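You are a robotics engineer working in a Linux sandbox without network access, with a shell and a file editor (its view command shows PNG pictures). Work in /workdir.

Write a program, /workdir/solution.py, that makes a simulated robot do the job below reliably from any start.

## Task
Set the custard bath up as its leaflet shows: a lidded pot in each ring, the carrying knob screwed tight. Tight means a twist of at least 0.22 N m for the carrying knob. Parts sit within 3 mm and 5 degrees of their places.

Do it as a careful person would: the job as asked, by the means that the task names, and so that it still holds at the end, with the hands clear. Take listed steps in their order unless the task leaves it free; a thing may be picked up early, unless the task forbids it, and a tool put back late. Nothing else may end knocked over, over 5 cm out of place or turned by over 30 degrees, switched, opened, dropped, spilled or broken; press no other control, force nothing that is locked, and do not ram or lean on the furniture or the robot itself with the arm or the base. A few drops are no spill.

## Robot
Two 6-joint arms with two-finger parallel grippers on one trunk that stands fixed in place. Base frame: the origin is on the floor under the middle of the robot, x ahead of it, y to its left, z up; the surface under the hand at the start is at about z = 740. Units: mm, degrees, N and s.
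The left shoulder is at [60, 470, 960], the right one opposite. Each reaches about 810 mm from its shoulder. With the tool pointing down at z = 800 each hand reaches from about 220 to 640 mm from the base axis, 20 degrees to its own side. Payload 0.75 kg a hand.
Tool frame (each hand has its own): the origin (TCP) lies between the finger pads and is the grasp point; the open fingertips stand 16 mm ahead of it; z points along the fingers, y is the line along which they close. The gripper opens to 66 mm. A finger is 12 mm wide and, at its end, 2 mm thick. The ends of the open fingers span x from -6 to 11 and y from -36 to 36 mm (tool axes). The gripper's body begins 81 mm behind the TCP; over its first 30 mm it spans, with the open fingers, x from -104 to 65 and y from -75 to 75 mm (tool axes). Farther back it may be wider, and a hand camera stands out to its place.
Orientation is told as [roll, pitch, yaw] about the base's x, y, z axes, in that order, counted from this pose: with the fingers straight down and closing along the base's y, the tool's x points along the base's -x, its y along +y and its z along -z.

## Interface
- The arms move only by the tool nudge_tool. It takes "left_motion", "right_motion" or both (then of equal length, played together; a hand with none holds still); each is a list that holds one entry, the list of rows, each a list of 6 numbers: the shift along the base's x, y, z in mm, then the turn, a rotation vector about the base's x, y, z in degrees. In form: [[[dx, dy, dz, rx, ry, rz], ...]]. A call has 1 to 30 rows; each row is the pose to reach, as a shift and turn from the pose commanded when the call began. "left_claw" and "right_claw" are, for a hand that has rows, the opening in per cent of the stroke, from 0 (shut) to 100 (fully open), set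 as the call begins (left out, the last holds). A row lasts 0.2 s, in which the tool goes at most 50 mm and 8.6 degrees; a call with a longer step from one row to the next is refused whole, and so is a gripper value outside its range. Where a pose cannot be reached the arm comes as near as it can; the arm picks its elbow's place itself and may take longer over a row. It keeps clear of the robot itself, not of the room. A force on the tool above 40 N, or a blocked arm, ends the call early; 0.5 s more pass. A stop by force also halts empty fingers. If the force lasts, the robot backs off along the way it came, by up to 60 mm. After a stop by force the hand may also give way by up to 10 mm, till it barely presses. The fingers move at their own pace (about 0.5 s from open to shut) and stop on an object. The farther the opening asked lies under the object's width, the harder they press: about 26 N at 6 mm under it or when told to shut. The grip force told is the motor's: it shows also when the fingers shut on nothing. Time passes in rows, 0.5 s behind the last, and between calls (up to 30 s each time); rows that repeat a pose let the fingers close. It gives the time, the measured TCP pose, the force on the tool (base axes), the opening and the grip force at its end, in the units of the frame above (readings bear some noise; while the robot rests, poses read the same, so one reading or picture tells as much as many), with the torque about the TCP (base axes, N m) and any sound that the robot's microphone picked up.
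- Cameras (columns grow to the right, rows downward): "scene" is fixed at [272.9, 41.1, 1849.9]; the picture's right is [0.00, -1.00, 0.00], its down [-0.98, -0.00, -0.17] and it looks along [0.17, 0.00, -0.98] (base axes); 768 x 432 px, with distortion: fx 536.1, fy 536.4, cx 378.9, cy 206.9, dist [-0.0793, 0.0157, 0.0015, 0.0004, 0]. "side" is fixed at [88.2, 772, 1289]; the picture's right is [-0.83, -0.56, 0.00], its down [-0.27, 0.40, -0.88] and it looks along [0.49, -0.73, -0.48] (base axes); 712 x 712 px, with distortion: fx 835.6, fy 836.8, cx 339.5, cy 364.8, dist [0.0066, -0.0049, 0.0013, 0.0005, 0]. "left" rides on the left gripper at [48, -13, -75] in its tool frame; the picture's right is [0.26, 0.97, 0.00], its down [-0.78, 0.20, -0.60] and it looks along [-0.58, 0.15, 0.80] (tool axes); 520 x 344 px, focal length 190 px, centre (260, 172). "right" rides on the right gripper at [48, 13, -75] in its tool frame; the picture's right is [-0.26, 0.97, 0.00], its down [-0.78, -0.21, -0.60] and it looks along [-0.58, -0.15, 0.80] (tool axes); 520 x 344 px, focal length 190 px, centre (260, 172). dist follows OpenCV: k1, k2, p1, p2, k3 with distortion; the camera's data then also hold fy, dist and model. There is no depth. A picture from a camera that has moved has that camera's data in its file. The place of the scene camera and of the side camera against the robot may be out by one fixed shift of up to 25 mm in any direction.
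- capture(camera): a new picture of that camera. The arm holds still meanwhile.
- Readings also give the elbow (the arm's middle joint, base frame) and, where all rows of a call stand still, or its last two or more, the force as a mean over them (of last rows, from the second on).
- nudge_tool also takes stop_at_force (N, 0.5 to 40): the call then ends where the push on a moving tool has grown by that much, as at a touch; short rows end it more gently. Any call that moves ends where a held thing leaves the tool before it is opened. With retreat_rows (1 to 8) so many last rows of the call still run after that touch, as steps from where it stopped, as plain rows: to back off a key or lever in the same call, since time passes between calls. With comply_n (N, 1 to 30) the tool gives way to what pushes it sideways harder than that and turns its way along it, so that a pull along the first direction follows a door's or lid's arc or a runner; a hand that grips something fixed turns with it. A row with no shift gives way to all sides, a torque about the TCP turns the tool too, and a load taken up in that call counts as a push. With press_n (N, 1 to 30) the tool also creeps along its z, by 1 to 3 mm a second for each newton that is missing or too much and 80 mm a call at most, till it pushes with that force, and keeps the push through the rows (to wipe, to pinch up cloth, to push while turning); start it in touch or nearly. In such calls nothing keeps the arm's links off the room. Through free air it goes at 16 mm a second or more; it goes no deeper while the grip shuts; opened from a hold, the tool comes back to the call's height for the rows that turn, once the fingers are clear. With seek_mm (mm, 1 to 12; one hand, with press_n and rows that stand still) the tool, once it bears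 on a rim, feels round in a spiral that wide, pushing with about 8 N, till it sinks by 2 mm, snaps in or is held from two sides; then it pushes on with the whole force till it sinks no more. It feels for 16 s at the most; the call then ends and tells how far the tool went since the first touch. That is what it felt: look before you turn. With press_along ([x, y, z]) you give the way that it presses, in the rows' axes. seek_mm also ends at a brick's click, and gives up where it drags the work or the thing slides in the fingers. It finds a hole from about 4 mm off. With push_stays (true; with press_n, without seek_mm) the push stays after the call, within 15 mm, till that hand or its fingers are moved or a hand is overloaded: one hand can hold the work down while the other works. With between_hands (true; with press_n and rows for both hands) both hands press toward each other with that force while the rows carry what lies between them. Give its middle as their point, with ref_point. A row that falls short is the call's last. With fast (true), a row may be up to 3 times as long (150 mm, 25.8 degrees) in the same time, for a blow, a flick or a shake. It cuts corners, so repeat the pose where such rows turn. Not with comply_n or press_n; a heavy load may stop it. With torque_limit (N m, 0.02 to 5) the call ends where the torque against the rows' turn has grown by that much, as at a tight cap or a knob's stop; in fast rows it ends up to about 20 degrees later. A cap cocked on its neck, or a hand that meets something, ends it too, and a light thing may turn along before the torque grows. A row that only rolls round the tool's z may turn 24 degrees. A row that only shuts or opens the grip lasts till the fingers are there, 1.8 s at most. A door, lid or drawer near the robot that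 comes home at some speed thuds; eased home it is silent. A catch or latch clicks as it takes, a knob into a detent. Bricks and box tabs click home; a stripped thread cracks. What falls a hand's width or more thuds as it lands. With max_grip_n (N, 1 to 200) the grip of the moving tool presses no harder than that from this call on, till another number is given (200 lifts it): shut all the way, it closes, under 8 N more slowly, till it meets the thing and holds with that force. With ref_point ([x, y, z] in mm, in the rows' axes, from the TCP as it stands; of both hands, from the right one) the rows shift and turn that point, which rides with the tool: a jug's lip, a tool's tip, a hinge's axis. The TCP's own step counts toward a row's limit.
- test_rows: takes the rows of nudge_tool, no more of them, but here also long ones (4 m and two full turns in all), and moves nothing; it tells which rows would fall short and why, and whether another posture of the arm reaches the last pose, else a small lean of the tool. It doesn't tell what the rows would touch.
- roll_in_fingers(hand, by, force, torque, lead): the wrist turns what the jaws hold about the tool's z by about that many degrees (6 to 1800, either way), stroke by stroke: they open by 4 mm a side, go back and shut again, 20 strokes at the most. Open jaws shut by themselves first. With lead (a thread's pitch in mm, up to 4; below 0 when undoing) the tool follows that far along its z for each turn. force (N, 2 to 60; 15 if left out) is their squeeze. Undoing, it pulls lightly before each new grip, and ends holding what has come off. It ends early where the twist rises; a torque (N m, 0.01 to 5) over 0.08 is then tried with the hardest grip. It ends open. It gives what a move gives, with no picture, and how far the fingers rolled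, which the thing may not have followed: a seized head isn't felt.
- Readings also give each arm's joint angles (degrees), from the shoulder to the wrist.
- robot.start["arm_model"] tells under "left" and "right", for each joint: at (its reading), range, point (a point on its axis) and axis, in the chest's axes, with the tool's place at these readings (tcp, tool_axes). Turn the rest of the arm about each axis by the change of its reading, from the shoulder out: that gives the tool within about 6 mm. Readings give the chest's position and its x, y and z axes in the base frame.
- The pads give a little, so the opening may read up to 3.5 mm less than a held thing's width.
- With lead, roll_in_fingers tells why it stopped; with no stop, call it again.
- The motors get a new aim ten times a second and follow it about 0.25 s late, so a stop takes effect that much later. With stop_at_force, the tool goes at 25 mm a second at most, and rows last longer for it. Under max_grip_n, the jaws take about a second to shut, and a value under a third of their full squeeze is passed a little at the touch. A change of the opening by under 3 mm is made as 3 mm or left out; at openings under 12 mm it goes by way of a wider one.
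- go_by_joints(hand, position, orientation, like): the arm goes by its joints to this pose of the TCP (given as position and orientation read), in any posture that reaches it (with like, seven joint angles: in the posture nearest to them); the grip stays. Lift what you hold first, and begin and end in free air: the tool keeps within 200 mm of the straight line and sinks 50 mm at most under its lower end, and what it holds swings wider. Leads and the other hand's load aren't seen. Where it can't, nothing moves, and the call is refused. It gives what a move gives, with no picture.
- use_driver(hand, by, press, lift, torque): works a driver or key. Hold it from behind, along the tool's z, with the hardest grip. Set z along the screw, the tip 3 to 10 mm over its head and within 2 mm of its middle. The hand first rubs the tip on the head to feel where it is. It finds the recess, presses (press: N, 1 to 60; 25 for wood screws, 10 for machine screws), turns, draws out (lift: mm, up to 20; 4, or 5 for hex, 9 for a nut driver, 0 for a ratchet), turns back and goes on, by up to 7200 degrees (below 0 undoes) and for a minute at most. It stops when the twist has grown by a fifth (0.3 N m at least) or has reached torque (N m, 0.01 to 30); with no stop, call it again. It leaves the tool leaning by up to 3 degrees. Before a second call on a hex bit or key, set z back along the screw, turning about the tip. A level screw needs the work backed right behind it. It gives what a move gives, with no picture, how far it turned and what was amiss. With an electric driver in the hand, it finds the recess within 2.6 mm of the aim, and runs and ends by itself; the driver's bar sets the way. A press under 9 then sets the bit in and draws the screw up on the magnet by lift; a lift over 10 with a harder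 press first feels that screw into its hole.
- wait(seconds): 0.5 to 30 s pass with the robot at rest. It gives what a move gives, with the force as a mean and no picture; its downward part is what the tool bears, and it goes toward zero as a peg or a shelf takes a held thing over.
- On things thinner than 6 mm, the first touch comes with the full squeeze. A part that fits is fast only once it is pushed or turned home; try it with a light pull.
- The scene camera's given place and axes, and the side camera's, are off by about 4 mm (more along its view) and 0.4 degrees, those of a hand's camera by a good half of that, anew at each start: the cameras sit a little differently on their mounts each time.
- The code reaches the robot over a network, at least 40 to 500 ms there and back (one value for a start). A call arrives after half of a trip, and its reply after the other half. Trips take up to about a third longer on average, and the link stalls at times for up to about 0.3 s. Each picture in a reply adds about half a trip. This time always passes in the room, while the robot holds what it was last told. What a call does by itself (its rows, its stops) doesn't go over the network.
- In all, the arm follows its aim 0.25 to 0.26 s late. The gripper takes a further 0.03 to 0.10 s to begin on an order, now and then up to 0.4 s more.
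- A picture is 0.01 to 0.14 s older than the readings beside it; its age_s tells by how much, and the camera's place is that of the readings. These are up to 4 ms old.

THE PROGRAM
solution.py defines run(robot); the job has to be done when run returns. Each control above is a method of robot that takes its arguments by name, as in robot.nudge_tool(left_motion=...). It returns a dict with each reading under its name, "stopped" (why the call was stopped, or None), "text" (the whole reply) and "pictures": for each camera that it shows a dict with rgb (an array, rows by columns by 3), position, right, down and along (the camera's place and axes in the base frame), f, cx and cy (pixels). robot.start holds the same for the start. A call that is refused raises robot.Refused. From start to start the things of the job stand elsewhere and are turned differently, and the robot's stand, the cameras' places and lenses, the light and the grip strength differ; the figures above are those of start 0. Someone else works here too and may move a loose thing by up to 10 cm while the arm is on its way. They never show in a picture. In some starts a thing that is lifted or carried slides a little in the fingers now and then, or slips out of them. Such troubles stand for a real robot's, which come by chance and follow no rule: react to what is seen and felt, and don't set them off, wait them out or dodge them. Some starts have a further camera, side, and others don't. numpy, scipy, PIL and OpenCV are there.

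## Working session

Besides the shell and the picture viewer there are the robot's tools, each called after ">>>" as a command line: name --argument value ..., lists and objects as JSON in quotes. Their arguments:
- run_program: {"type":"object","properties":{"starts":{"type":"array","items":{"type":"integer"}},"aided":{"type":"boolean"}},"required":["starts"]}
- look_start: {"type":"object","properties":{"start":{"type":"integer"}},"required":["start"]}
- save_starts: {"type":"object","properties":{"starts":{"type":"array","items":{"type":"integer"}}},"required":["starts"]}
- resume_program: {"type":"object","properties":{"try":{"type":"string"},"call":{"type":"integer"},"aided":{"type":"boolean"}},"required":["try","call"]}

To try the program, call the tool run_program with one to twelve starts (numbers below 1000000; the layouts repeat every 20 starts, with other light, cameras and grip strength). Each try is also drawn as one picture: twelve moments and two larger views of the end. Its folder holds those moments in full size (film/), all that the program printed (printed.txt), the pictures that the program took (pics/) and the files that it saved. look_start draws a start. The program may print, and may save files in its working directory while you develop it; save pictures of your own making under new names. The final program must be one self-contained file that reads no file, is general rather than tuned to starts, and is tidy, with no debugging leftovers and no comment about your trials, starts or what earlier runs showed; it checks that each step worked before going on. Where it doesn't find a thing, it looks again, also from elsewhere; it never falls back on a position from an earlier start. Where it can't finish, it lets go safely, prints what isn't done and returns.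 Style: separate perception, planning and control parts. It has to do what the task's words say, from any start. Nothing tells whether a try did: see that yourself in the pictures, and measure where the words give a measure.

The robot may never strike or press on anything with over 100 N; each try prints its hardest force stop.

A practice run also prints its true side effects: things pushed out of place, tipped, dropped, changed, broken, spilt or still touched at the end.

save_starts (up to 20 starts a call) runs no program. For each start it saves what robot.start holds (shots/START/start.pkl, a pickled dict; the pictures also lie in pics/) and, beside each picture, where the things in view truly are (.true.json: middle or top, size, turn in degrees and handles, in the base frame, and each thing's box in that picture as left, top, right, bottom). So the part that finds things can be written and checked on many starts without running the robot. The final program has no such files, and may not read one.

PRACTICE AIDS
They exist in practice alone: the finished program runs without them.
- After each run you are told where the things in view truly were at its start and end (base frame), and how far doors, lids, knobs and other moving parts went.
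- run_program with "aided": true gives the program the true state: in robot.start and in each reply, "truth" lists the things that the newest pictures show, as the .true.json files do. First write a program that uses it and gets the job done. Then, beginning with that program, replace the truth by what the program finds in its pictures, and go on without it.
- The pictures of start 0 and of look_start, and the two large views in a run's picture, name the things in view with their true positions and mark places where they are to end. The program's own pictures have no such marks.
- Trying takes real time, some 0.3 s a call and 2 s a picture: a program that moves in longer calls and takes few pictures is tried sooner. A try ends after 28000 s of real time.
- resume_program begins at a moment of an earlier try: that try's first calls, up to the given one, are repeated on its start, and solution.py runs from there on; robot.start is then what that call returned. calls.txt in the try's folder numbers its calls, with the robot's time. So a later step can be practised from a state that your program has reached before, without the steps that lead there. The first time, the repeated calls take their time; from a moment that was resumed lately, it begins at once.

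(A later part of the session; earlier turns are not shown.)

```bash
cd /workdir && cat runs/028_start59/printed.txt && cat runs/028_start59/calls.txt | cut -c1-220 | head -100 && ls runs/028_start59/pics
```

```text
the pan is not where it should be; trying again
the pan is not where it should be; trying again
the pan is not where it should be; trying again
the pan is not where it should be; trying again
the pan is not where it should be; trying again
Giving up: the pan is not where it should be. Not done: draw the pan within reach; put the trivet on the post; put the sleeve on the post; put the holder on the post; start the knob on its thread; screw the knob tight; set pot 1 in its ring; set pot 2 in its ring; set pot 3 in its ring; set pot 4 in its ring; put the lid on pot 1; put the lid on pot 2; put the lid on pot 3; put the lid on pot 4; look the bath over; slide the pan back to where it stood; take the hands clear.
1 2.3 s go_by_joints
2 2.4 s capture
3 4.0 s go_by_joints
4 4.1 s capture
5 4.3 s capture
6 15.8 s nudge_tool
7 20.4 s nudge_tool
8 20.5 s capture
9 26.1 s nudge_tool
10 30.7 s nudge_tool
11 34.8 s nudge_tool
12 34.9 s capture
13 36.7 s nudge_tool
14 41.3 s nudge_tool
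15 42.5 s nudge_tool
16 47.1 s nudge_tool
17 51.3 s nudge_tool
18 51.4 s capture
19 56.3 s nudge_tool
20 60.9 s nudge_tool
21 64.9 s nudge_tool
22 65.0 s capture
23 66.9 s nudge_tool
24 71.5 s nudge_tool
25 72.7 s nudge_tool
26 72.8 s capture
27 78.8 s nudge_tool
28 81.3 s nudge_tool
29 81.4 s capture
30 84.3 s nudge_tool
31 84.3 s capture
32 87.6 s nudge_tool
33 92.2 s nudge_tool
34 94.8 s nudge_tool
35 94.9 s capture
36 100.0 s nudge_tool
37 102.6 s nudge_tool
38 102.7 s capture
39 105.6 s nudge_tool
40 105.7 s capture
41 109.1 s nudge_tool
42 113.8 s nudge_tool
43 116.4 s nudge_tool
44 116.5 s capture
45 121.7 s nudge_tool
46 124.3 s nudge_tool
47 124.4 s capture
48 127.8 s nudge_tool
49 127.8 s capture
50 131.3 s nudge_tool
51 135.9 s nudge_tool
52 138.5 s nudge_tool
53 138.6 s capture
54 143.9 s nudge_tool
55 146.5 s nudge_tool
56 146.6 s capture
57 149.8 s nudge_tool
58 149.8 s capture
59 153.4 s nudge_tool
60 158.1 s nudge_tool
61 160.7 s nudge_tool
62 160.8 s capture
63 166.0 s nudge_tool
64 168.6 s nudge_tool
65 168.7 s capture
66 172.1 s nudge_tool
67 172.1 s capture
68 176.0 s nudge_tool
69 180.7 s nudge_tool
70 183.2 s nudge_tool
71 183.3 s capture
72 188.6 s nudge_tool
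73 191.2 s nudge_tool
74 191.2 s capture
75 194.7 s nudge_tool
76 194.7 s capture
77 198.5 s nudge_tool
78 203.1 s nudge_tool
79 205.7 s nudge_tool
000_left.json
000_left.png
000_right.json
000_right.png
000_scene.json
000_scene.png
000_side.json
000_side.png
002_left.json
002_left.png
004_right.json
004_right.png
005_scene.json
005_scene.png
009_left.json
009_left.png
015_left.json
015_left.png
023_right.json
023_right.png
029_right.json
029_right.png
034_scene.json
034_scene.png
038_right.json
038_right.png
041_right.json
041_right.png
046_scene.json
046_scene.png
050_right.json
050_right.png
053_right.json
053_right.png
058_scene.json
058_scene.png
062_right.json
062_right.png
064_right.json
064_right.png
070_scene.json
070_scene.png
074_right.json
074_right.png
076_right.json
076_right.png
081_scene.json
081_scene.png
084_right.json
084_right.png
087_right.json
087_right.png
092_scene.json
092_scene.png
095_right.json
095_right.png
098_right.json
098_right.png
```

View /workdir/runs/028_start59/film.png

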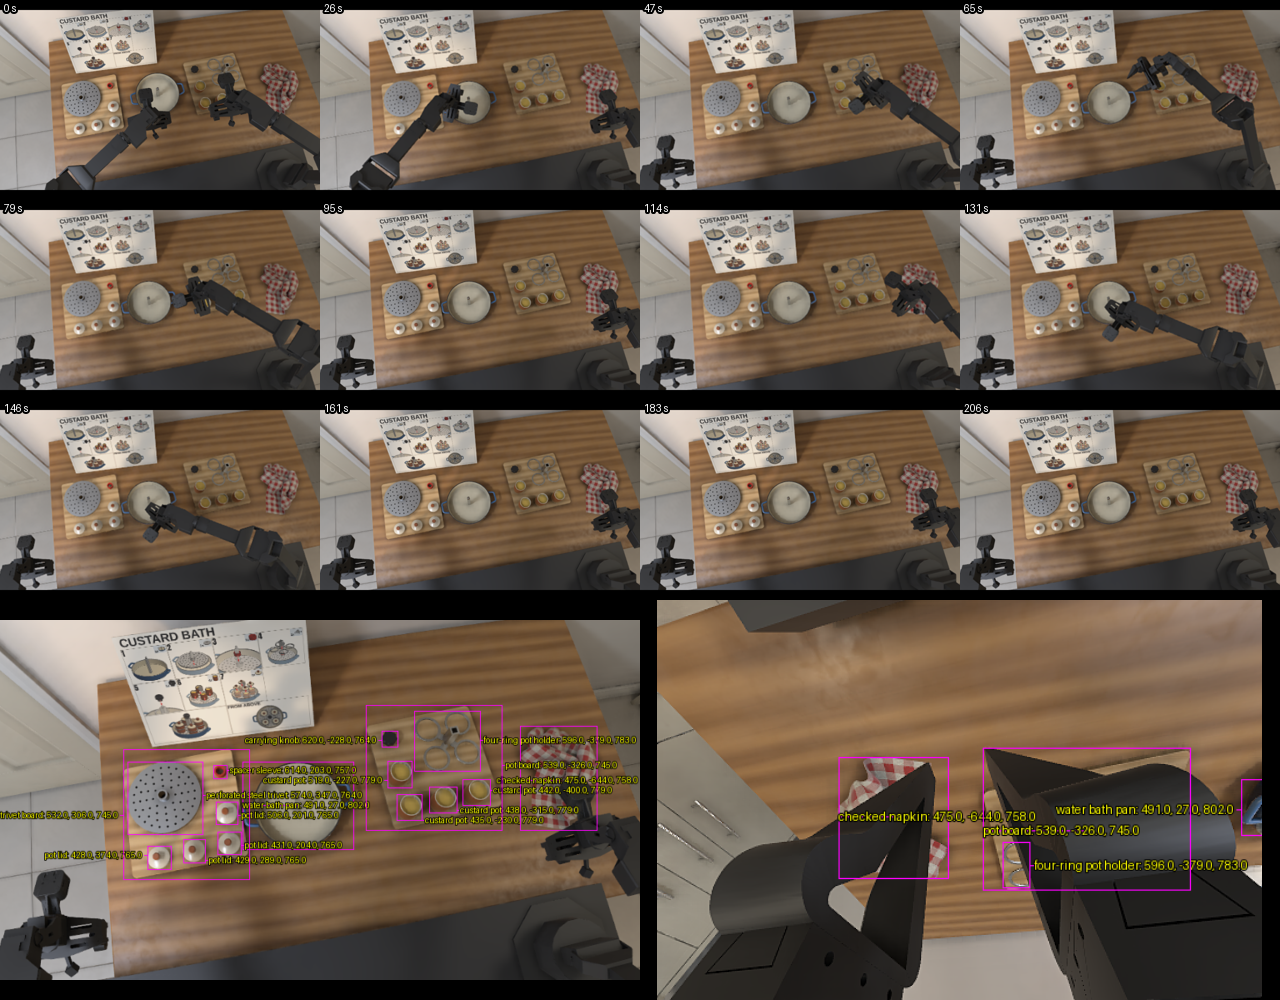

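```bash
cd /workdir && cat src/35_eyes.py src/30_estimate.py
```

```text
TABLE_MIDDLE, TABLE_HALF, TABLE_BACK = np.array([460., 0., 0.]), (270, 560), 730
BETWEEN_HANDS = (270, 480)      # half the size of what the scene camera sees between the resting hands
LEAST_SCORE = {PAN: .48, TRIVET: .58, LID: .57, SLEEVE: .55, POT: .56, KNOB: .65, HOLDER: .3}
FAIR_CLOSE_SCORE, SURE_CLOSE_SCORE = .57, .7
# How far a held part may slide and turn in the fingers: between any two pictures, and now and then.
GRIP_CREEP = np.r_[.5, .1, .5, np.array([.5, 1.2, .4]) * DEG]
GRIP_SLIDE = np.r_[3, .3, 3, np.array([3, 12, 2]) * DEG]


class Eyes:
    """Takes the pictures and keeps the estimate true to them."""

    def __init__(self, robot, estimate):
        self.robot, self.estimate = robot, estimate
        self.overview = None    # the latest view from above
        self.last_shown = {}    # for each part, the colours of the latest such view in which its place was known

    def _picture(self, camera):
        return Picture(self.robot.capture(camera=camera)['pictures'][camera])

    def _hand_picture(self, hand):
        picture = self._picture(hand)
        self.estimate.cover_fingers(hand, picture)
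        return picture

    def calibrate(self, hand):
        """Finds how a hand's camera sits, from the fingers in its picture."""
        picture = self._picture(hand)
        mount = tool_at(hand, self.estimate.joints[hand]).inverse @ picture.given_pose
        fit = fit_fingers(picture, mount, self.estimate.openings[hand])
        self.estimate.mounts[hand] = fit.pose.inverse
        return fit.support > .8

    # -- parts that are about where they are expected

    def look(self, hand, *groups):
        """Takes a picture from a hand. Gives for each group of parts, which move as one, whether it is seen."""
        estimate, picture = self.estimate, self._hand_picture(hand)
        pinch = estimate.tool(hand) @ Pose(PAD)
        for part in estimate.parts:
            if part.hand == hand:
                estimate.loosen([part], GRIP_CREEP, pinch)
        found = estimate.observe(hand, picture, estimate.known)

        def seen(group):
            if mostly_found(group, found):
                return True
            if group[0].hand:
                return estimate.seek(hand, picture, group, GRIP_SLIDE, pinch)
            return estimate.seek(hand, picture, group, doubt(5, 0, 0, 4))

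        return [seen(group) for group in groups]

    def view_scene(self):
        """Checks by a picture from above that the loose parts are where they were, and looks for those that aren't."""
        estimate, picture = self.estimate, self._picture('scene')
        estimate.scene_camera.anchor = picture.given_pose
        self.overview = Searcher(picture, estimate.pose(estimate.scene_camera))
        for part in [part for part in estimate.known if self._stands_free(part) and not self._overview_shows(part)]:
            part.lost = True
        self._search(self.overview, TABLE_MIDDLE, TABLE_HALF, partial(estimate.following, estimate.scene_camera))
        self.last_shown.update({part: self.overview.colours for part in estimate.known})

    def _has_room(self, kind, place, but=()):
        return all(norm((place - self.estimate.pose(other).p)[:2]) > .7 * (kind.radius + other.kind.radius)
                   for other in self.estimate.known if other not in but and not other.fitted)

    def _stands_free(self, part):
        pose = self.estimate.pose(part)
        return pose.tilt < SLIGHT_TILT and not part.fitted and self._has_room(part.kind, pose.p, [part])

    def _overview_shows(self, part):
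        turns = np.arange(-44, 45, 4) * DEG if part.kind is PAN else [0]
        pose = self.estimate.pose(part).upright()
        sighting = self.overview.best_near(part.kind, pose, 22, turns)
        return sighting.score > LEAST_SCORE[part.kind] and abs(wrap(sighting.pose.yaw - pose.yaw)) < 14 * DEG

    # -- lost parts that stand upright

    def search_below(self, hand):
        camera = self.estimate.camera(hand)
        ray = camera.R @ (0, -.45, 1)
        middle = (camera.p + ray * (BOARD_Z - camera.p[2]) / ray[2]) * (1, 1, 0)
        view = Searcher(self._hand_picture(hand), camera)
        self._search(view, middle, (170, 170), partial(self.estimate.riding, hand))

    def _search(self, view, middle, half_size, follows):
        """Looks for the lost parts. `follows` tells how a point's error depends on that of the camera."""
        for kind in STOCK:
            lost = [part for part in self.estimate.parts if part.kind is kind and part.lost and not part.fallen]
            level = TABLE_Z if kind is PAN else BOARD_Z
            for sighting in view.find(kind, middle + UP * level, half_size) if lost else []:
                place, clear = sighting.pose.p, sighting.score > LEAST_SCORE[kind]
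                if lost and clear and place[0] < TABLE_BACK and self._has_room(kind, place):
                    rows, ray = follows(place), place - view.camera.p
                    rows[:3] -= np.outer(ray / ray[2], rows[2])
                    rows[3:5] = 0
                    self._place(lost.pop(), sighting.pose, rows)

    def _place(self, part, pose, follows):
        estimate = self.estimate
        if part.kind is not PAN:
            height = 5 if part in self.last_shown else 1.2
            estimate.put(part, pose, doubt(4, height, .3, {HOLDER: 5, KNOB: 13}.get(part.kind, 0)), follows)
            return
        before = estimate.pose(part)
        pose = Pose(pose.p, turn_z(before.yaw + wrap(pose.yaw - before.yaw, PAN.period)))
        estimate.put(part, pose, doubt(4, .3, .1, 4), follows)
        for rider in estimate.bath[1:]:
            moved = pose @ before.inverse @ estimate.pose(rider)
            estimate.put(rider, moved, doubt(1, .5, .3, 1), estimate.following(part, moved.p))

    # -- parts that have fallen

    def _lookalikes(self, part):
        """The other parts that might be taken for this one: its twins, and the small parts that lie about."""
        return [other for other in self.estimate.known if other is not part
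                and (other.kind is part.kind or (other.kind.radius < 50 and not other.fitted))]

    def leads(self, part):
        """Places that are worth a close look for a fallen part, as the picture from above suggests them."""
        kind, middle = part.kind, TABLE_MIDDLE + UP * BOARD_Z
        others = [self.estimate.pose(other).p for other in self._lookalikes(part)]
        places = [sighting.pose(kind.mesh.middle) for sighting in self.overview.find(kind, middle, TABLE_HALF)
                  if sighting.score > .9 * LEAST_SCORE[kind] and sighting.pose.p[0] < TABLE_BACK
                  and all(norm(sighting.pose.p - other) > 28 for other in others)][:1]
        if part in self.last_shown:
            novelties = list(self.overview.novelties(self.last_shown[part], kind, middle, BETWEEN_HANDS)[:2])
            places = places + novelties if kind in (TRIVET, HOLDER) else novelties + places
            places.append(np.r_[self.estimate.pose(part).p[:2], BOARD_Z])
        return places

    def close_view(self, hand, part):
        """A hand's view without the part's lookalikes."""
        estimate, picture = self.estimate, self._hand_picture(hand)
        found = estimate.observe(hand, picture, [other for other in estimate.known if other is not part])
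        for other in self._lookalikes(part):
            corners = (estimate.camera(hand).inverse @ estimate.pose(other))(other.kind.mesh.corners)
            if found.get(other, True) and corners[:, 2].min() > 20:
                picture.cover(corners, 1)
        return Searcher(picture, estimate.camera(hand), on_bare_wood=False)

    def make_out(self, part, views, lead, levels):
        """The likeliest way in which a fallen part lies on one of these levels, by close views of a lead."""
        kind, ray = part.kind, lead - self.overview.camera.p

        def on_the_ray(pose):
            return pose.shifted((lead + ray * (pose(kind.mesh.middle)[2] - lead[2]) / ray[2]) * (1, 1, 0))

        poses = [on_the_ray(kind.mesh.resting(axes).shifted(UP * z)) for axes in attitudes(kind) for z in levels]
        rough = [best_first([view.best_near(kind, pose, 30 + kind.radius / 2, slack=3) for pose in poses])[:9]
                 for view in views]
        bodies = partial(self.estimate.bodies, but=[part])
        return best_first([settle(kind, sighting.pose, views, bodies) for sighting in sum(rough, [])])[0]
# How far an arm's readings may be from the truth: joint offsets, bending under the arm's weight, the hand's
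# seat on the wrist, the shoulder's place, and a rest that changes as the arm moves.
JOINT_OFFSETS, BENDING, HAND_SEAT, ARM_SEAT, REST = (slice(6 * i, 6 * i + 6) for i in range(5))
ARM_DOUBT = np.r_[np.array([.6, .6, .6, 2, 2, 2]) * DEG, np.array([0, .3, .5, 1, 1, 0]) * DEG,
                  [1.5] * 3, [1 * DEG] * 3, [3] * 3, [.3 * DEG] * 3, [.7] * 3, [.15 * DEG] * 3]


def doubt(sideways, height, tilt, yaw):
    """Standard deviations of a pose; the angles are given in degrees."""
    return np.array([sideways, sideways, height, tilt * DEG, tilt * DEG, yaw * DEG])


FIT_NOISE = np.diag(doubt(.15, .2, .25, .25) ** 2)
FIT_RESERVE = .04       # the share of a variance that no single fit takes away, since it may have mistaken a line


class Part:
    """One thing of the job. Its anchor is a pose in the base frame, or in the frame of the hand that holds it."""

    def __init__(self, kind, slots):
        self.kind, self.slots = kind, slots
        self.anchor, self.hand = Pose(), None
        self.lost = True        # where it is isn't known
        self.fallen = False     # it is lost and may be lying any way up
        self.fitted = False     # it is in its place in the bath


class Estimate:
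    """A Kalman filter over the errors of both arms' readings and the poses of all parts."""

    def __init__(self):
        self.mean, self.covariance = np.zeros(0), np.zeros((0, 0))
        self.arm_slots = {hand: self._extend(ARM_DOUBT) for hand in HANDS}
        self.joints, self.openings, self.mounts = {}, {}, {}
        self.parts = [Part(kind, self._extend(np.zeros(6))) for kind, count in STOCK.items() for _ in range(count)]
        self.scene_camera = Part(None, self._extend(doubt(14, 14, 0, .5)))

    def _extend(self, deviations):
        slots = np.arange(len(deviations)) + len(self.mean)
        self.mean = np.pad(self.mean, (0, len(slots)))
        self.covariance = np.pad(self.covariance, (0, len(slots)))
        self.covariance[slots, slots] = deviations ** 2
        return slots

    # -- the arms

    def note_reading(self, hand, joints, opening):
        if hand in self.joints:
            step = tool_at(hand, self.joints[hand]).step_to(tool_at(hand, joints))
            kept = np.exp(-norm(step[:3]) / 200 - norm(step[3:]) / (50 * DEG))
            slots = self.arm_slots[hand][REST]
            self.mean[slots] *= kept
            self.covariance[slots] *= kept
            self.covariance[:, slots] *= kept
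            self.covariance[slots, slots] += (1 - kept ** 2) * ARM_DOUBT[REST] ** 2
        self.joints[hand], self.openings[hand] = joints, opening

    def note_load(self, hand, share=1.):
        """The load on a hand has changed, and so has the way the arm bends."""
        slots = self.arm_slots[hand][REST]
        self.covariance[slots, slots] += (share * ARM_DOUBT[REST]) ** 2

    def tool(self, hand, joints=None):
        """Where the tool truly is at these joint readings, or at the latest."""
        joints = self.joints[hand] if joints is None else joints
        errors = self.mean[self.arm_slots[hand]]
        pose = tool_at(hand, joints + errors[JOINT_OFFSETS] + errors[BENDING] * weight_torques(hand, joints))
        seat = Pose(SHOULDER[hand]).moved(errors[ARM_SEAT]) @ Pose(-SHOULDER[hand])
        return (seat @ pose @ Pose().moved(errors[HAND_SEAT])).moved(errors[REST])

    def joints_to_reach(self, hand, goal):
        """The joint readings at which the tool truly is at `goal`."""
        joints = joints_for(hand, goal)
        for _ in range(3):
            joints = joints_for(hand, tool_at(hand, joints).moved(self.tool(hand, joints).step_to(goal)))
        return joints

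    def riding(self, hand, point):
        """How the step of a point that rides with the tool follows from the unknowns."""
        tool, joints = self.tool(hand), self.joints[hand]
        by_joint = arm_jacobian(hand, joints)
        rows = np.zeros((6, len(self.mean)))
        rows[:, self.arm_slots[hand]] = carry_step(np.eye(3), point - tool.p) @ np.c_[
            by_joint, by_joint * weight_torques(hand, joints), carry_step(tool.R, np.zeros(3)),
            carry_step(np.eye(3), tool.p - SHOULDER[hand]), np.eye(6)]
        return rows

    def camera(self, hand):
        return self.tool(hand) @ self.mounts[hand]

    # -- the parts

    @property
    def known(self):
        return [part for part in self.parts if not part.lost]

    @property
    def bath(self):
        return [part for part in self.parts if part.fitted or part.kind is PAN]

    def first(self, kind):
        return next(part for part in self.parts if part.kind is kind)

    def following(self, base, point):
        """How the step of a point that is fixed to a standing part follows from the unknowns."""
        rows = np.zeros((6, len(self.mean)))
        rows[:, base.slots] = carry_step(np.eye(3), point - self.pose(base).p)
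        return rows

    def put(self, part, pose, deviations, follows=None, hand=None):
        """Starts a part's estimate afresh at a pose in the base frame.

        `follows` tells how that pose's error depends on the other unknowns. From now on the part rides with `hand`.
        """
        frame = self.tool(hand).inverse if hand else Pose()
        part.anchor, part.hand, part.lost, part.fallen = frame @ pose, hand, False, False
        self.mean[part.slots] = 0
        self.covariance[part.slots] = self.covariance[:, part.slots] = 0
        if follows is not None:
            self.covariance[part.slots] = follows @ self.covariance
            self.covariance[:, part.slots] = self.covariance @ follows.T
        self.loosen([part], deviations)

    def note_fall(self, part):
        self.put(part, self.pose(part), np.zeros(6))
        part.lost, part.fallen, part.fitted = True, True, False

    def shift(self, parts, shift):
        for part in parts:
            part.anchor = part.anchor.shifted(shift)

    def loosen(self, parts, deviations, pivot=None):
        """The parts may have moved together by so much, in the axes of `pivot` and about its origin."""
        pivot = pivot or Pose(self.pose(parts[0]).p)
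        root = np.zeros((len(self.mean), 6))
        for part in parts:
            frame = self.tool(part.hand).R.T if part.hand else np.eye(3)
            root[part.slots] = carry_step(frame @ pivot.R, frame @ (self.pose(part).p - pivot.p)) * deviations
        self.covariance += root @ root.T

    def grip(self, part):
        """The pose of a held part in the tool's frame."""
        return part.anchor.moved(self.mean[part.slots])

    def pose(self, part):
        return self.tool(part.hand) @ self.grip(part) if part.hand else self.grip(part)

    # -- pictures from the hands

    def _seen_from(self, hand, part):
        """A part's pose in the frame of a hand's camera, and how its step follows from the unknowns."""
        camera, pose = self.camera(hand), self.pose(part)
        rows = -self.riding(hand, pose.p)
        rows[:, part.slots] = np.eye(6)
        if part.hand:
            rows += self.riding(part.hand, pose.p)
            rows[:, part.slots] = carry_step(self.tool(part.hand).R, np.zeros(3))
        return camera.inverse @ pose, carry_step(camera.R.T, np.zeros(3)) @ rows

    def bodies(self, camera, but=()):
        return [(part.kind.mesh, camera.inverse @ self.pose(part)) for part in self.known if part not in but]

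    def _fit(self, hand, picture, part):
        """The best fit of a part from several starting poses along its doubtful turns; None if out of sight."""
        expected, rows = self._seen_from(hand, part)
        if expected.p[2] < 20 or norm(expected.p) > 220 + 2 * part.kind.radius:
            return None
        covariance = rows @ self.covariance @ rows.T + np.diag(doubt(.3, .3, .2, .2) ** 2)
        visible_turns, starts = expected.R[:, :3 if part.kind.period else 2], [expected]
        variances, axes = np.linalg.eigh(visible_turns.T @ covariance[3:, 3:] @ visible_turns)
        angle = (3 if part.kind in (PAN, HOLDER) else 6) * DEG
        for variance, axis in zip(variances, axes.T):
            stride = covariance[:, 3:] @ visible_turns @ axis / variance * angle
            count = min(int(2 * np.sqrt(variance) / angle), 4)
            starts += [expected.moved(stride * k) for k in range(-count, count + 1) if k]
        others = self.bodies(self.camera(hand), [part])
        least_share = .15 if part.hand or part in self.bath else .4
        for mesh in [part.kind.mesh] + [POST_END] * (part.kind is PAN and self.first(TRIVET).hand == hand):
            fit = best_fit(fit_mesh(picture, mesh, start, covariance, others, least_share) for start in starts)
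            if fit:
                return best_turn(picture, mesh, expected, covariance, others, fit) if mesh is PAN.mesh else fit
        return None

    def _absorb(self, hand, part, fit):
        before = self.mean
        for _ in range(3):
            expected, rows = self._seen_from(hand, part)
            shared = self.covariance @ rows.T
            gain = shared @ np.linalg.inv(np.eye(6) + fit.weight @ ((1 + FIT_RESERVE) * rows @ shared + FIT_NOISE))
            wanted = expected.step_to(fit.pose) + rows @ (self.mean - before)
            self.mean = before + gain @ (fit.pull + fit.weight @ wanted)
        self.covariance -= gain @ fit.weight @ shared.T
        self.covariance = (self.covariance + self.covariance.T) / 2

    def cover_fingers(self, hand, picture):
        for piece, side in itertools.product(FINGER_PIECES, (1, -1)):
            picture.cover(self.mounts[hand].inverse(finger_points(piece, side, self.openings[hand])))

    def observe(self, hand, picture, parts):
        """Corrects the estimate by a picture from a hand.

        Gives for each of the parts that is in sight whether it was found about where it was expected.
        """
        found = {}
        waiting = sorted(parts, key=lambda part: -part.kind.radius / norm(self._seen_from(hand, part)[0].p))
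        for least_support in (.7, .55):
            for part in waiting:
                fit = self._fit(hand, picture, part)
                if fit is not None:
                    found[part] = fit.support > least_support and fit.surprise < 5
                    if found[part]:
                        self._absorb(hand, part, fit)
            waiting = [part for part in waiting if not found.get(part)]
        return found

    def seek(self, hand, picture, parts, deviations, pivot=None):
        """Looks farther afield for parts that may have moved together. Gives whether they were found."""
        before = self.mean.copy(), self.covariance.copy()
        self.loosen(parts, deviations, pivot)
        if mostly_found(parts, self.observe(hand, picture, parts)):
            return True
        self.mean, self.covariance = before
        return False


def mostly_found(parts, found):
    return sum(part.kind.radius * (1 if found[part] else -1) for part in parts if part in found) > 0
```

```bash
cd /workdir && cat src/60_job.py
```

```text
# ======================================================================================================
# The job
# ======================================================================================================

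POST_SEATS = {TRIVET: 5., SLEEVE: 32., HOLDER: 47.}     # heights above the pan's foot
KNOB_STARTED, KNOB_HOME = 120., 113.
POT_SEAT, LID_SEAT = -32.4, 52.3                        # heights above the holder's foot and the pot's
FIRM_TWIST, LEAST_TWIST = .42, .33                      # N m as read, which includes the wrist's own friction
STROKE_END = 150 * DEG
ATTEMPTS = 6
BEARABLE_COSTS = (4, 8, 14, np.inf)                     # how much worse than the best a hold may be, try by try


class Job:
    """The steps of the leaflet. Each one can be begun again after trouble."""

    def __init__(self, robot):
        self.refusal = robot.Refused
        self.estimate = Estimate()
        self.eyes = Eyes(robot, self.estimate)
        self.handler = Handler(Rig(robot, self.estimate), self.eyes)
        self.pan, self.holder, self.knob = map(self.estimate.first, (PAN, HOLDER, KNOB))
        self.pan_home, self.pots, self.lids = None, [], {}

    def steps(self):
        yield 'get the arms ready', self.prepare
        yield 'find the pan', self.sight_pan
        yield 'draw the pan within reach', self.draw_pan_near
        for kind, height in POST_SEATS.items():
            yield f'put the {kind.name} on the post', partial(self.fit, kind, self.post_seat(height))
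        yield 'start the knob on its thread', self.start_knob
        yield 'screw the knob tight', self.tighten_knob
        for number in range(4):
            yield f'set pot {number + 1} in its ring', self.fit_pot
        for number in range(4):
            yield f'put the lid on pot {number + 1}', partial(self.fit_lid, number)
        yield 'look the bath over', self.inspect
        yield 'slide the pan back to where it stood', self.push_pan_back
        yield 'take the hands clear', self.handler.park

    def attempt(self, step):
        unseen = []
        for left in reversed(range(ATTEMPTS)):
            try:
                self.free_hands()
                return step()
            except (Trouble, self.refusal) as trouble:
                if not left:
                    raise
                print(f'{trouble}; trying again')
                if isinstance(trouble, Unseen) and trouble.part is not self.pan and not trouble.part.hand:
                    if trouble.part in unseen:
                        self.estimate.note_fall(trouble.part)
                    unseen.append(trouble.part)

    def free_hands(self):
        """Puts a held part aside, or else straight down."""
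        for part in self.estimate.parts:
            arm = self.handler.arms.get(part.hand)
            if arm:
                with suppress(Trouble):
                    self.handler.put_aside(arm, part, self.handler.resting_spots(part))
            if part.hand:
                self.handler.let_down(arm, part)

    # -- finding the parts

    def prepare(self):
        for hand, arm in self.handler.arms.items():
            arm.start_at(rest_joints(hand))
            if not self.eyes.calibrate(hand):
                arm.roll(60 * DEG, WIDEST_ROLL)
                self.eyes.calibrate(hand)

    def sight_pan(self):
        """Views the whole pan from both hands, which also shows how far their readings are out."""
        self.survey(PAN)
        for hand in HANDS:
            views = self.handler.viewpoints(self.estimate.pose(self.pan)(UP * 40), 160, [hand])
            if not any([self.eyes.look(hand, [self.pan])[0] for _ in views]):
                raise Unseen(self.pan)

    def loose(self, kind):
        return [part for part in self.estimate.known if part.kind is kind and not part.fitted]

    def survey(self, kind):
        """Finds what has moved or fallen, and gives the loose parts of a kind."""
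        def missing():
            return PAN if self.pan.lost else None if self.loose(kind) else kind

        self.handler.park()
        self.eyes.view_scene()
        for part in self.estimate.parts:
            if part.fallen or (part.lost and part.kind is missing() and part is not self.pan):
                self.find_fallen(part)
        for hand, arm in self.handler.arms.items():
            for posture in search_postures(hand):
                if missing():
                    self.handler.travel(arm, posture)
                    self.eyes.search_below(hand)
        if missing():
            raise Trouble(f'the {missing().name} is nowhere to be seen')
        return self.loose(kind)

    def find_fallen(self, part):
        """Takes a close look at one lead after the other, until the part is surely found."""
        kind, estimate, obstacles, best = part.kind, self.estimate, Obstacles.of(self.estimate), FAIR_CLOSE_SCORE
        for lead in self.eyes.leads(part):
            beneath = obstacles.lift_needed(np.array([(*lead[:2], TABLE_Z)]), kind.radius, 0)
            levels = TABLE_Z + np.arange(4, max(beneath, 0) + 12, 16)
            with suppress(Trouble):
                viewpoints = self.handler.viewpoints(np.r_[lead[:2], levels.mean() + 20], 75 + kind.radius)
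                hands, views = zip(*[(hand, self.eyes.close_view(hand, part)) for hand in viewpoints])
                seen = self.eyes.make_out(part, views, lead, levels)
                if seen.score > best:
                    best = seen.score
                    estimate.put(part, seen.pose, doubt(1.5, 2, 3, 3), estimate.riding(hands[-1], seen.pose.p))
            if best > SURE_CLOSE_SCORE:
                break
        part.fallen = False

    # -- the pan

    def draw_pan_near(self):
        handler, estimate, opening = self.handler, self.estimate, approach_opening(PAN)
        for _ in range(ATTEMPTS):
            self.survey(PAN)
            pose = estimate.pose(self.pan)
            spot = work_spot(pose, Obstacles.of(estimate, estimate.bath))
            if min(norm(WORK_SPOT - pose.p), norm(spot - pose.p)) < 30:
                return
            hold, yaw, end = best_slide(drawing_holds(), opening, pose, spot, Obstacles.of(estimate, [self.pan]))
            arm = handler.approach(self.pan, hold, yaw, opening)
            if self.pan_home is None:
                self.pan_home = estimate.pose(self.pan).p
            handler.pinch(arm, PAN)
            try:
                handler.slide_pan(arm, end, short=8)
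            finally:
                arm.slacken()
                arm.set_fingers(PAN.grip_width + RELEASE_GAP)
            handler.leave_pan(arm)
        raise Trouble('the pan does not come within reach')

    def push_pan_back(self):
        handler, estimate, home = self.handler, self.estimate, self.pan_home
        for _ in range(ATTEMPTS):
            self.survey(PAN)
            pose = estimate.pose(self.pan)
            if home is None or norm(home - pose.p) < 35:
                return
            hold, yaw, end = best_slide(pushing_holds(), FULL_OPENING, pose, home, Obstacles.of(estimate, [self.pan]))
            arm = handler.approach(self.pan, hold, yaw, FULL_OPENING, STAND_OFF)
            arm.line(arm.tool.shifted(STAND_OFF * heading(yaw)), 3, free=False)
            try:
                handler.slide_pan(arm, end, short=22)
            finally:
                arm.line(arm.tool.shifted(-15 * heading(yaw)), free=False)
            handler.leave_pan(arm)
        raise Trouble('the pan does not get back to where it stood')

    # -- parts that are set in place

    def nearest(self, kind, seat):
        return min(self.survey(kind), key=lambda part: norm(self.handler.offset(part, seat)))

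    def fetch(self, part, seat):
        """Brings a part above its seat, and gives the arm and the part.

        Where no hold does well for that, the part is first put down within easy reach of the hand that can seat it.
        """
        handler, estimate, kind, rise = self.handler, self.estimate, part.kind, seat.depth + HOVER
        for bearable in BEARABLE_COSTS:
            pose, end, obstacles = estimate.pose(part), seat.pose(estimate), Obstacles.of(estimate, [part])
            direct, detour = best_seating(kind, pose, end, rise, obstacles), []
            least, hand = easiest_seating(kind, end, rise, obstacles)
            if direct[0] >= least + bearable:
                spots = handler.resting_spots(part, hand if pose.tilt < 30 * DEG else None)
                detour = possible([best_detour(kind, pose, spots, obstacles)])
            arm = handler.take(part, *cheapest(detour or [direct], f'no hand can take the {kind.name} where it is'))
            if not detour:
                handler.bring(arm, part, seat)
                return arm, part
            handler.put_aside(arm, part, spots)
            self.draw_pan_near()
            part = self.nearest(kind, seat) if part.lost else part
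        raise Trouble(f'no hand can bring the {kind.name} to its place')

    def post_seat(self, height):
        return Seat(self.pan, UP * height, POST_TOP - height, slack=6)

    def sits(self, part, seat):
        offset, tilt = self.handler.offset(part, seat), self.estimate.pose(part).tilt
        return (not part.lost and abs(offset[2]) < seat.play and norm(offset[:2]) < seat.slack
                and tilt < (8 if seat.base is self.pan else 4) * DEG)

    def fit(self, kind, seat):
        """Sets the nearest loose part of a kind into a seat, and checks how it sits."""
        handler, estimate, part = self.handler, self.estimate, self.nearest(kind, seat)
        if not self.sits(part, seat):
            arm, part = self.fetch(part, seat)
            handler.lower(arm, part, seat)
            handler.leave(arm, part)
        if not self.sits(part, seat):
            raise Trouble(f'the {kind.name} does not sit right')
        aside = handler.offset(part, seat) * (1, 1, 0) * (seat.base is not self.pan)
        pose = Pose(seat.pose(estimate).p + aside, turn_z(estimate.pose(part).yaw))
        estimate.put(part, pose, doubt(.4, .6, .4, 1), estimate.following(self.pan, pose.p))
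        part.fitted = True
        return part

    def fit_pot(self):
        """Fills the farthest free ring. The pot's play in it makes up for half of the holder's play on the post."""
        holder, pots = self.estimate.pose(self.holder), [self.estimate.pose(pot).p for pot in self.pots]
        free = [ring for ring in RING_CENTRES if all(norm((holder(ring) - pot)[:2]) > POT.radius for pot in pots)]
        ring = max(free, key=lambda ring: norm(holder(ring) - SHOULDER['right']))
        askew = np.clip(wrap(self.estimate.pose(self.pan).yaw - holder.yaw, HOLDER.period), -3 * DEG, 3 * DEG)
        seat = Seat(self.holder, turn_z(askew / 2) @ ring + UP * POT_SEAT, 3 - POT_SEAT, slack=2.6)
        self.pots.append(self.fit(POT, seat))

    def fit_lid(self, number):
        self.lids[number] = self.fit(LID, Seat(self.pots[number], UP * LID_SEAT, 6, slack=3))

    def inspect(self):
        """Looks from above whether every lid is still on its pot, and puts back those that aren't."""
        groups = [[lid] for lid in self.lids.values()]
        self.estimate.loosen(self.estimate.bath, doubt(1.5, 0, 0, 1))
        seen = [self.eyes.look(hand, *groups)
                for hand in self.handler.viewpoints(self.estimate.pose(self.pan)(UP * 80), 130)]
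        for (number, lid), there in zip(list(self.lids.items()), np.any(seen, axis=0)):
            if not there:
                self.estimate.note_fall(lid)
                self.fit_lid(number)

    # -- the knob

    def start_knob(self):
        """Sets the knob on the stud, gives it a first turn and tries with a light pull whether the thread has it."""
        handler, seat = self.handler, replace(self.post_seat(KNOB_STARTED), play=2)
        arm, knob = self.fetch(self.nearest(KNOB, seat), seat)
        arm.roll(-STROKE_END - arm.joints[5], 16 * DEG)
        handler.lower(arm, knob, seat)
        cocked = arm.roll(2 * STROKE_END, 12 * DEG, torque_limit=.2)
        before = arm.tool
        arm.line(before.shifted(UP * 6), free=False)
        if arm.tool.p[2] > before.p[2] + 3.5:
            handler.rise(arm, 20)
            raise Trouble('the thread did not take the knob')
        arm.line(before, free=False)
        if cocked:
            arm.roll(-STROKE_END - arm.joints[5], 8 * DEG, torque_limit=.3)
            handler.rise(arm, 20)
            raise Trouble('the knob binds on its first turn')
        handler.release(arm, knob)
        knob.fitted = True

    def tighten_knob(self):
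        handler, estimate, knob, seat = self.handler, self.estimate, self.knob, self.post_seat(KNOB_HOME)
        arm = min(handler.arms.values(), key=lambda arm: norm(arm.tool.p - estimate.pose(knob).p))
        hold = rolling_hold(arm.hand)
        for _ in range(14):
            arm.roll(-STROKE_END - arm.joints[5], WIDEST_ROLL)
            estimate.loosen(estimate.bath, doubt(1, 0, 0, 1.5))
            handler.expect(arm, estimate.bath)
            place = seat.pose(estimate).p + UP * np.clip(handler.offset(knob, seat)[2], 0, KNOB_STARTED - KNOB_HOME)
            handler.reach(arm, hold.tool(Pose(place), (arm.tool @ hold.grip).yaw), KNOB.name)
            handler.grasp(arm, knob, KNOB)
            twist = self.snug(arm) if arm.roll(2 * STROKE_END, 8 * DEG, torque_limit=.15) else 0
            handler.release(arm, knob)
            if twist > LEAST_TWIST:
                estimate.loosen(estimate.bath, doubt(1, 0, 0, 6))
                handler.expect(arm, estimate.bath)
                if handler.offset(knob, seat)[2] > seat.play:
                    raise Trouble('the knob binds before it is home')
                return
        raise Trouble('the knob does not come tight')

    def snug(self, arm):
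        """Turns the seated knob on by degrees, bearing down so that the pan stays put. Gives the twist reached."""
        arm.line(arm.tool.shifted(UP * -6), free=False)
        twists = [0]
        while max(twists) < FIRM_TWIST and len(twists) < 22:
            arm.roll(DEG, .4 * DEG)
            twists.append(arm.twist)
        return max(twists)


def run(robot):
    job = Job(robot)
    steps = list(job.steps())
    try:
        while steps:
            job.attempt(steps[0][1])
            steps.pop(0)
    except Exception as trouble:
        print(f'Giving up: {trouble}. Not done: {"; ".join(name for name, _ in steps)}.')
        with suppress(Trouble, robot.Refused):
            job.free_hands()
            job.handler.park()
```

```bash
cd /workdir && cat src/55_handling.py
```

```text
@dataclass
class Seat:
    """Where a part belongs: at an offset from another part.

    It has to go down by `depth` from its first touch. It sits right within `play` in height and `slack` sideways.
    """
    base: Part
    offset: np.ndarray
    depth: float
    slack: float
    play: float = 2.5

    def pose(self, estimate):
        return estimate.pose(self.base).upright() @ Pose(self.offset)


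class Handler:
    """Takes, carries and sets down parts under the eyes' guidance."""

    def __init__(self, rig, eyes):
        self.eyes, self.estimate = eyes, rig.estimate
        self.arms = {hand: Arm(rig, hand) for hand in HANDS}

    # -- empty hands

    def rise(self, arm, height):
        height = min(height, headroom(arm.hand, tool_at(arm.hand, arm.joints)))
        if height > 3:
            arm.line(arm.tool.shifted(UP * height), 8 if height < 40 else 16)

    def _swing_over(self, arm, joints):
        self.rise(arm, CLEAR_Z - arm.tool.p[2])
        for posture in travel_postures(arm.hand, arm.joints, joints, Obstacles.of(self.estimate)):
            if abs(posture - arm.joints).max() > 1.5 * DEG and arm.swing(posture):
                raise Trouble(f'the {arm.hand} arm was stopped on its way')

    def park(self, but=None):
        for hand, arm in self.arms.items():
            if arm is not but and abs(arm.joints - rest_joints(hand)).max() > 10 * DEG:
                self._swing_over(arm, rest_joints(hand))

    def travel(self, arm, joints):
        self.park(but=arm)
        self._swing_over(arm, joints)

    def hover_over(self, arm, goal, height):
        """Takes an empty hand to a place above a tool pose."""
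        lifted = goal.shifted(UP * min(height, headroom(arm.hand, goal) - 20))
        self.travel(arm, raised(arm.hand, self.estimate.joints_to_reach(arm.hand, lifted), goal.p[2] + height))

    def viewpoints(self, place, distance, hands=HANDS):
        """Takes an open hand to one view of a place after the other, and yields that hand at each."""
        hand, tools = viewing_tools(hands, place, distance, Obstacles.of(self.estimate))
        arm = self.arms[hand]
        for tool in tools:
            self.travel(arm, self.estimate.joints_to_reach(hand, tool))
            if arm.opening < FULL_OPENING - 4:
                arm.set_fingers(FULL_OPENING)
            yield hand

    def expect(self, arm, *groups):
        """Looks from a hand and insists on seeing each group of parts."""
        for group, seen in zip(groups, self.eyes.look(arm.hand, *groups)):
            if not seen:
                raise Unseen(group[0])

    def reach(self, arm, goal, name):
        """Goes the last way to a tool pose, which nothing should be in."""
        for tolerance in (1.6, 3, 4):
            arm.line(goal, 7)
            miss = norm(arm.tool(PAD) - goal(PAD))
            if not tolerance < miss < 7:
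                break
        if miss > tolerance:
            raise Trouble(f'something stops the fingers at the {name}')

    def approach(self, part, hold, yaw, opening, stand_off=0.):
        """Brings the open fingers into a hold on a resting part, or that far short of it."""
        kind, estimate, arm = hold.kind, self.estimate, self.arms[hold.hand]
        group = estimate.bath if kind is PAN else [part]
        estimate.loosen(group, doubt(3, 0, 0, 2))
        first, (*_, radius, top), middle = estimate.pose(part), kind.columns[0], UP * kind.grip_height
        clear = top - kind.grip_height + radius * np.sin(first.stance().tilt) + 8
        in_part = first.inverse @ hold.tool(first.stance(), yaw)

        def goal(height):
            pose = estimate.pose(part)
            if first.tilt > SLIGHT_TILT:
                tool = pose @ in_part
                away = unit(UP / 2 - tool.R[:, 1] * tool.R[2, 1] / 2 - tool.R[:, 2])
            else:
                tool = hold.tool(Pose(pose(middle) - middle), yaw + (kind is HOLDER) * wrap(pose.yaw - first.yaw))
                away = UP
            return tool.shifted(away * min(height, headroom(arm.hand, tool)) - stand_off * heading(yaw))

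        self.hover_over(arm, goal(0), clear + 60)
        self.eyes.look(arm.hand, group)
        arm.line(goal(clear + 35), opening=opening)
        self.expect(arm, group)
        arm.line(goal(clear + 6))
        self.expect(arm, group)
        self.reach(arm, goal(0), kind.name)
        return arm

    def pinch(self, arm, kind):
        arm.set_fingers(0)
        if abs(arm.opening - kind.grip_width) > 4:
            arm.set_fingers(approach_opening(kind))
            raise Trouble(f'the fingers missed the {kind.name}')
        arm.grasped = kind

    # -- hands that hold a part

    def grasp(self, arm, part, kind):
        self.pinch(arm, kind)
        pose, across = self.estimate.pose(part), arm.tool.R[:, 1]
        centred = pose.shifted(across * (across @ (arm.tool.p - pose(UP * kind.grip_height))))
        self.estimate.put(part, centred, doubt(1, 1, 1.5, 4 if kind is KNOB else 1.5), hand=arm.hand)

    def holds(self, arm, part):
        """Whether the part is still between the fingers. If not, it counts as fallen."""
        if part.hand and arm.opening < arm.grasped.grip_width - 10:
            self.estimate.note_fall(part)
        return not part.lost

    def _hold(self, arm, part):
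        if not self.holds(arm, part):
            raise Trouble(f'the {part.kind.name} slipped out of the fingers')
        return Hold(arm.hand, arm.grasped, self.estimate.grip(part))

    def _check_hold(self, arm, part, *others):
        self._hold(arm, part)
        self.expect(arm, [part], *others)
        return self._hold(arm, part)

    def take(self, part, hold, yaw):
        arm = self.approach(part, hold, yaw, approach_opening(hold.kind))
        self.grasp(arm, part, hold.kind)
        self.rise(arm, LIFT_OFF)
        self.estimate.note_load(arm.hand, 2)
        self._check_hold(arm, part)
        return arm

    def _carry(self, arm, part, ends):
        """Carries a held part to the best of some tool poses, and gives that pose."""
        for _ in range(3):
            path = first_path(self._hold(arm, part), arm.tool, ends, Obstacles.of(self.estimate, [part]))
            if not path:
                raise Trouble(f'there is no way to carry the {part.kind.name} as it is held')
            if not arm.through(path):
                return path[-1]
        raise Trouble(f'the {arm.hand} arm was stopped as it carried the {part.kind.name}')

    def bring(self, arm, part, seat):
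        """Carries a held part to just above its seat."""
        obstacles = Obstacles.of(self.estimate, [part])
        self._carry(arm, part, self._hold(arm, part).arrivals(seat.pose(self.estimate), obstacles, seat.depth + HOVER))

    def _tool_over(self, arm, part, seat, yaw, height):
        """The tool pose in which a held part is at a height over its seat."""
        pose = seat.pose(self.estimate)
        if part.kind is HOLDER:
            yaw += wrap(pose.yaw - yaw, HOLDER.period)
        return self._hold(arm, part).tool(Pose(pose.p + UP * height), yaw)

    def offset(self, part, seat):
        return self.estimate.pose(part).p - seat.pose(self.estimate).p

    def _line_up(self, arm, part, seat, yaw):
        """Looks and corrects until the held part hangs straight, just above its seat."""
        self._check_hold(arm, part)
        for _ in range(3):
            arm.line(self._tool_over(arm, part, seat, yaw, seat.depth + 5), 6)
            self._check_hold(arm, part, self.estimate.bath)
            if norm(self.offset(part, seat)[:2]) < 1.8 and self.estimate.pose(part).tilt < 2 * DEG:
                return

    def _sink(self, arm, part, seat, yaw):
        """Lets a held part down in short stretches, so that it never presses hard. Gives whether it got home.

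        A soft arm that is held up slides outward and the way it leans, so the aim keeps a little to the other side.
        """
        height = seat.depth + 2
        outward = unit((arm.tool.p - SHOULDER[arm.hand]) * (1, 1, 0))
        back = -.4 * outward - 2 * arm.tool.R[:, 2] * (1, 1, 0)
        while height > 0:
            height -= 9 if height > seat.depth - 30 else 17
            height = height if height > 3 else -2
            arm.line(self._tool_over(arm, part, seat, yaw, height).shifted(back), 5, free=False)
            if self.offset(part, seat)[2] > height + 4.5:
                return False
        return True

    def lower(self, arm, part, seat):
        """Lets a held part down into its seat; where it catches or lands off centre, lifts it and tries again."""
        estimate, yaw = self.estimate, self.estimate.pose(part).yaw
        for tries in range(5):
            self._line_up(arm, part, seat, yaw)
            home = self._sink(arm, part, seat, yaw)
            self._hold(arm, part)
            estimate.note_load(arm.hand)
            estimate.loosen(estimate.bath, doubt(1.5, 0, 0, 1 if home else 3.5))
            estimate.loosen([part], GRIP_SLIDE * (.15 if home else .5), arm.tool @ Pose(PAD))
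            self.eyes.look(arm.hand, [part], estimate.bath)
            offset = self.offset(part, seat)
            if home and abs(offset[2]) < seat.play and norm(offset[:2]) < seat.slack * (.75 + .1 * tries):
                return
            self.rise(arm, seat.depth + 14 - offset[2])
            self._hold(arm, part)
            estimate.loosen([part], GRIP_SLIDE * .5, arm.tool @ Pose(PAD))
        raise Trouble(f'the {part.kind.name} does not go down into its place')

    def release(self, arm, part):
        arm.slacken()
        pose = self.estimate.pose(part)
        pose = pose.upright() if pose.tilt < SLIGHT_TILT else pose
        arm.set_fingers(arm.grasped.grip_width + RELEASE_GAP)
        self.estimate.put(part, pose, doubt(1.2, 1.5, 1.5, 3), self.estimate.riding(arm.hand, pose.p))
        self.estimate.note_load(arm.hand, 2)

    def leave(self, arm, part):
        """Lets go of a part and draws back. Unless it is then seen where it was left, it counts as fallen."""
        self.release(arm, part)
        for _ in range(2):
            self.rise(arm, 30)
            if self.eyes.look(arm.hand, [part], self.estimate.bath)[0]:
                return
            self.estimate.loosen([part], doubt(2, 4, 6, 0))
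        self.estimate.note_fall(part)

    def resting_spots(self, part, taker=None):
        obstacles = Obstacles.of(self.estimate, [part])
        return resting_spots(part.kind, self.estimate.pose(part).p, obstacles, self.eyes.overview.roughness, taker)

    def put_aside(self, arm, part, spots):
        """Puts a held part down at one of the spots, on the table or on a board, whichever it meets there."""
        ends = landings(self._hold(arm, part), arm.tool, spots, Obstacles.of(self.estimate, [part]))
        tool = self._carry(arm, part, ends).shifted(-LANDING * UP)
        for height in (BOARD_Z - TABLE_Z - 4, -3):
            arm.line(tool.shifted(UP * height), 5, free=False)
            if arm.tool.p[2] > tool.p[2] + height + 2.2:
                break
        self._hold(arm, part)
        leaning = self.estimate.pose(part).tilt > SLIGHT_TILT
        self.leave(arm, part)
        if leaning:
            self.estimate.note_fall(part)

    def let_down(self, arm, part):
        """Lowers a held part until it rests on whatever is below it, and lets go."""
        goal = arm.tool
        while TABLE_Z < goal.p[2] > arm.tool.p[2] - 3:
            goal = goal.shifted(UP * -7)
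            arm.line(goal, 5, free=False)
        self.leave(arm, part)

    # -- the pan

    def slide_pan(self, arm, spot, short):
        """Slides the pan, which the fingers are on, to a spot or so much short of it."""
        estimate, pan = self.estimate, self.estimate.first(PAN)
        first, strain = arm.tool, np.zeros(6)
        ahead = unit(spot - estimate.pose(pan).p)
        for _ in range(14):
            way = (spot - estimate.pose(pan).p) * (1, 1, 0)
            if way @ ahead < short:
                return
            before, stride = arm.tool(PAD), unit(way) * min(norm(way), 50)
            strain = arm.haul(first.shifted((before - first(PAD)) * (1, 1, 0) + stride), strain)
            estimate.shift(estimate.bath, (arm.tool(PAD) - before) * (1, 1, 0))
            estimate.loosen(estimate.bath, doubt(3, 0, 0, 4), Pose(arm.tool(PAD)))
            estimate.note_load(arm.hand, 2)
            self.expect(arm, estimate.bath)
        raise Trouble('the pan does not slide')

    def leave_pan(self, arm):
        self.estimate.note_load(arm.hand, 3)
        self.estimate.loosen(self.estimate.bath, doubt(2, 0, 0, 2))
        self.rise(arm, 80)
        self.expect(arm, self.estimate.bath)
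```

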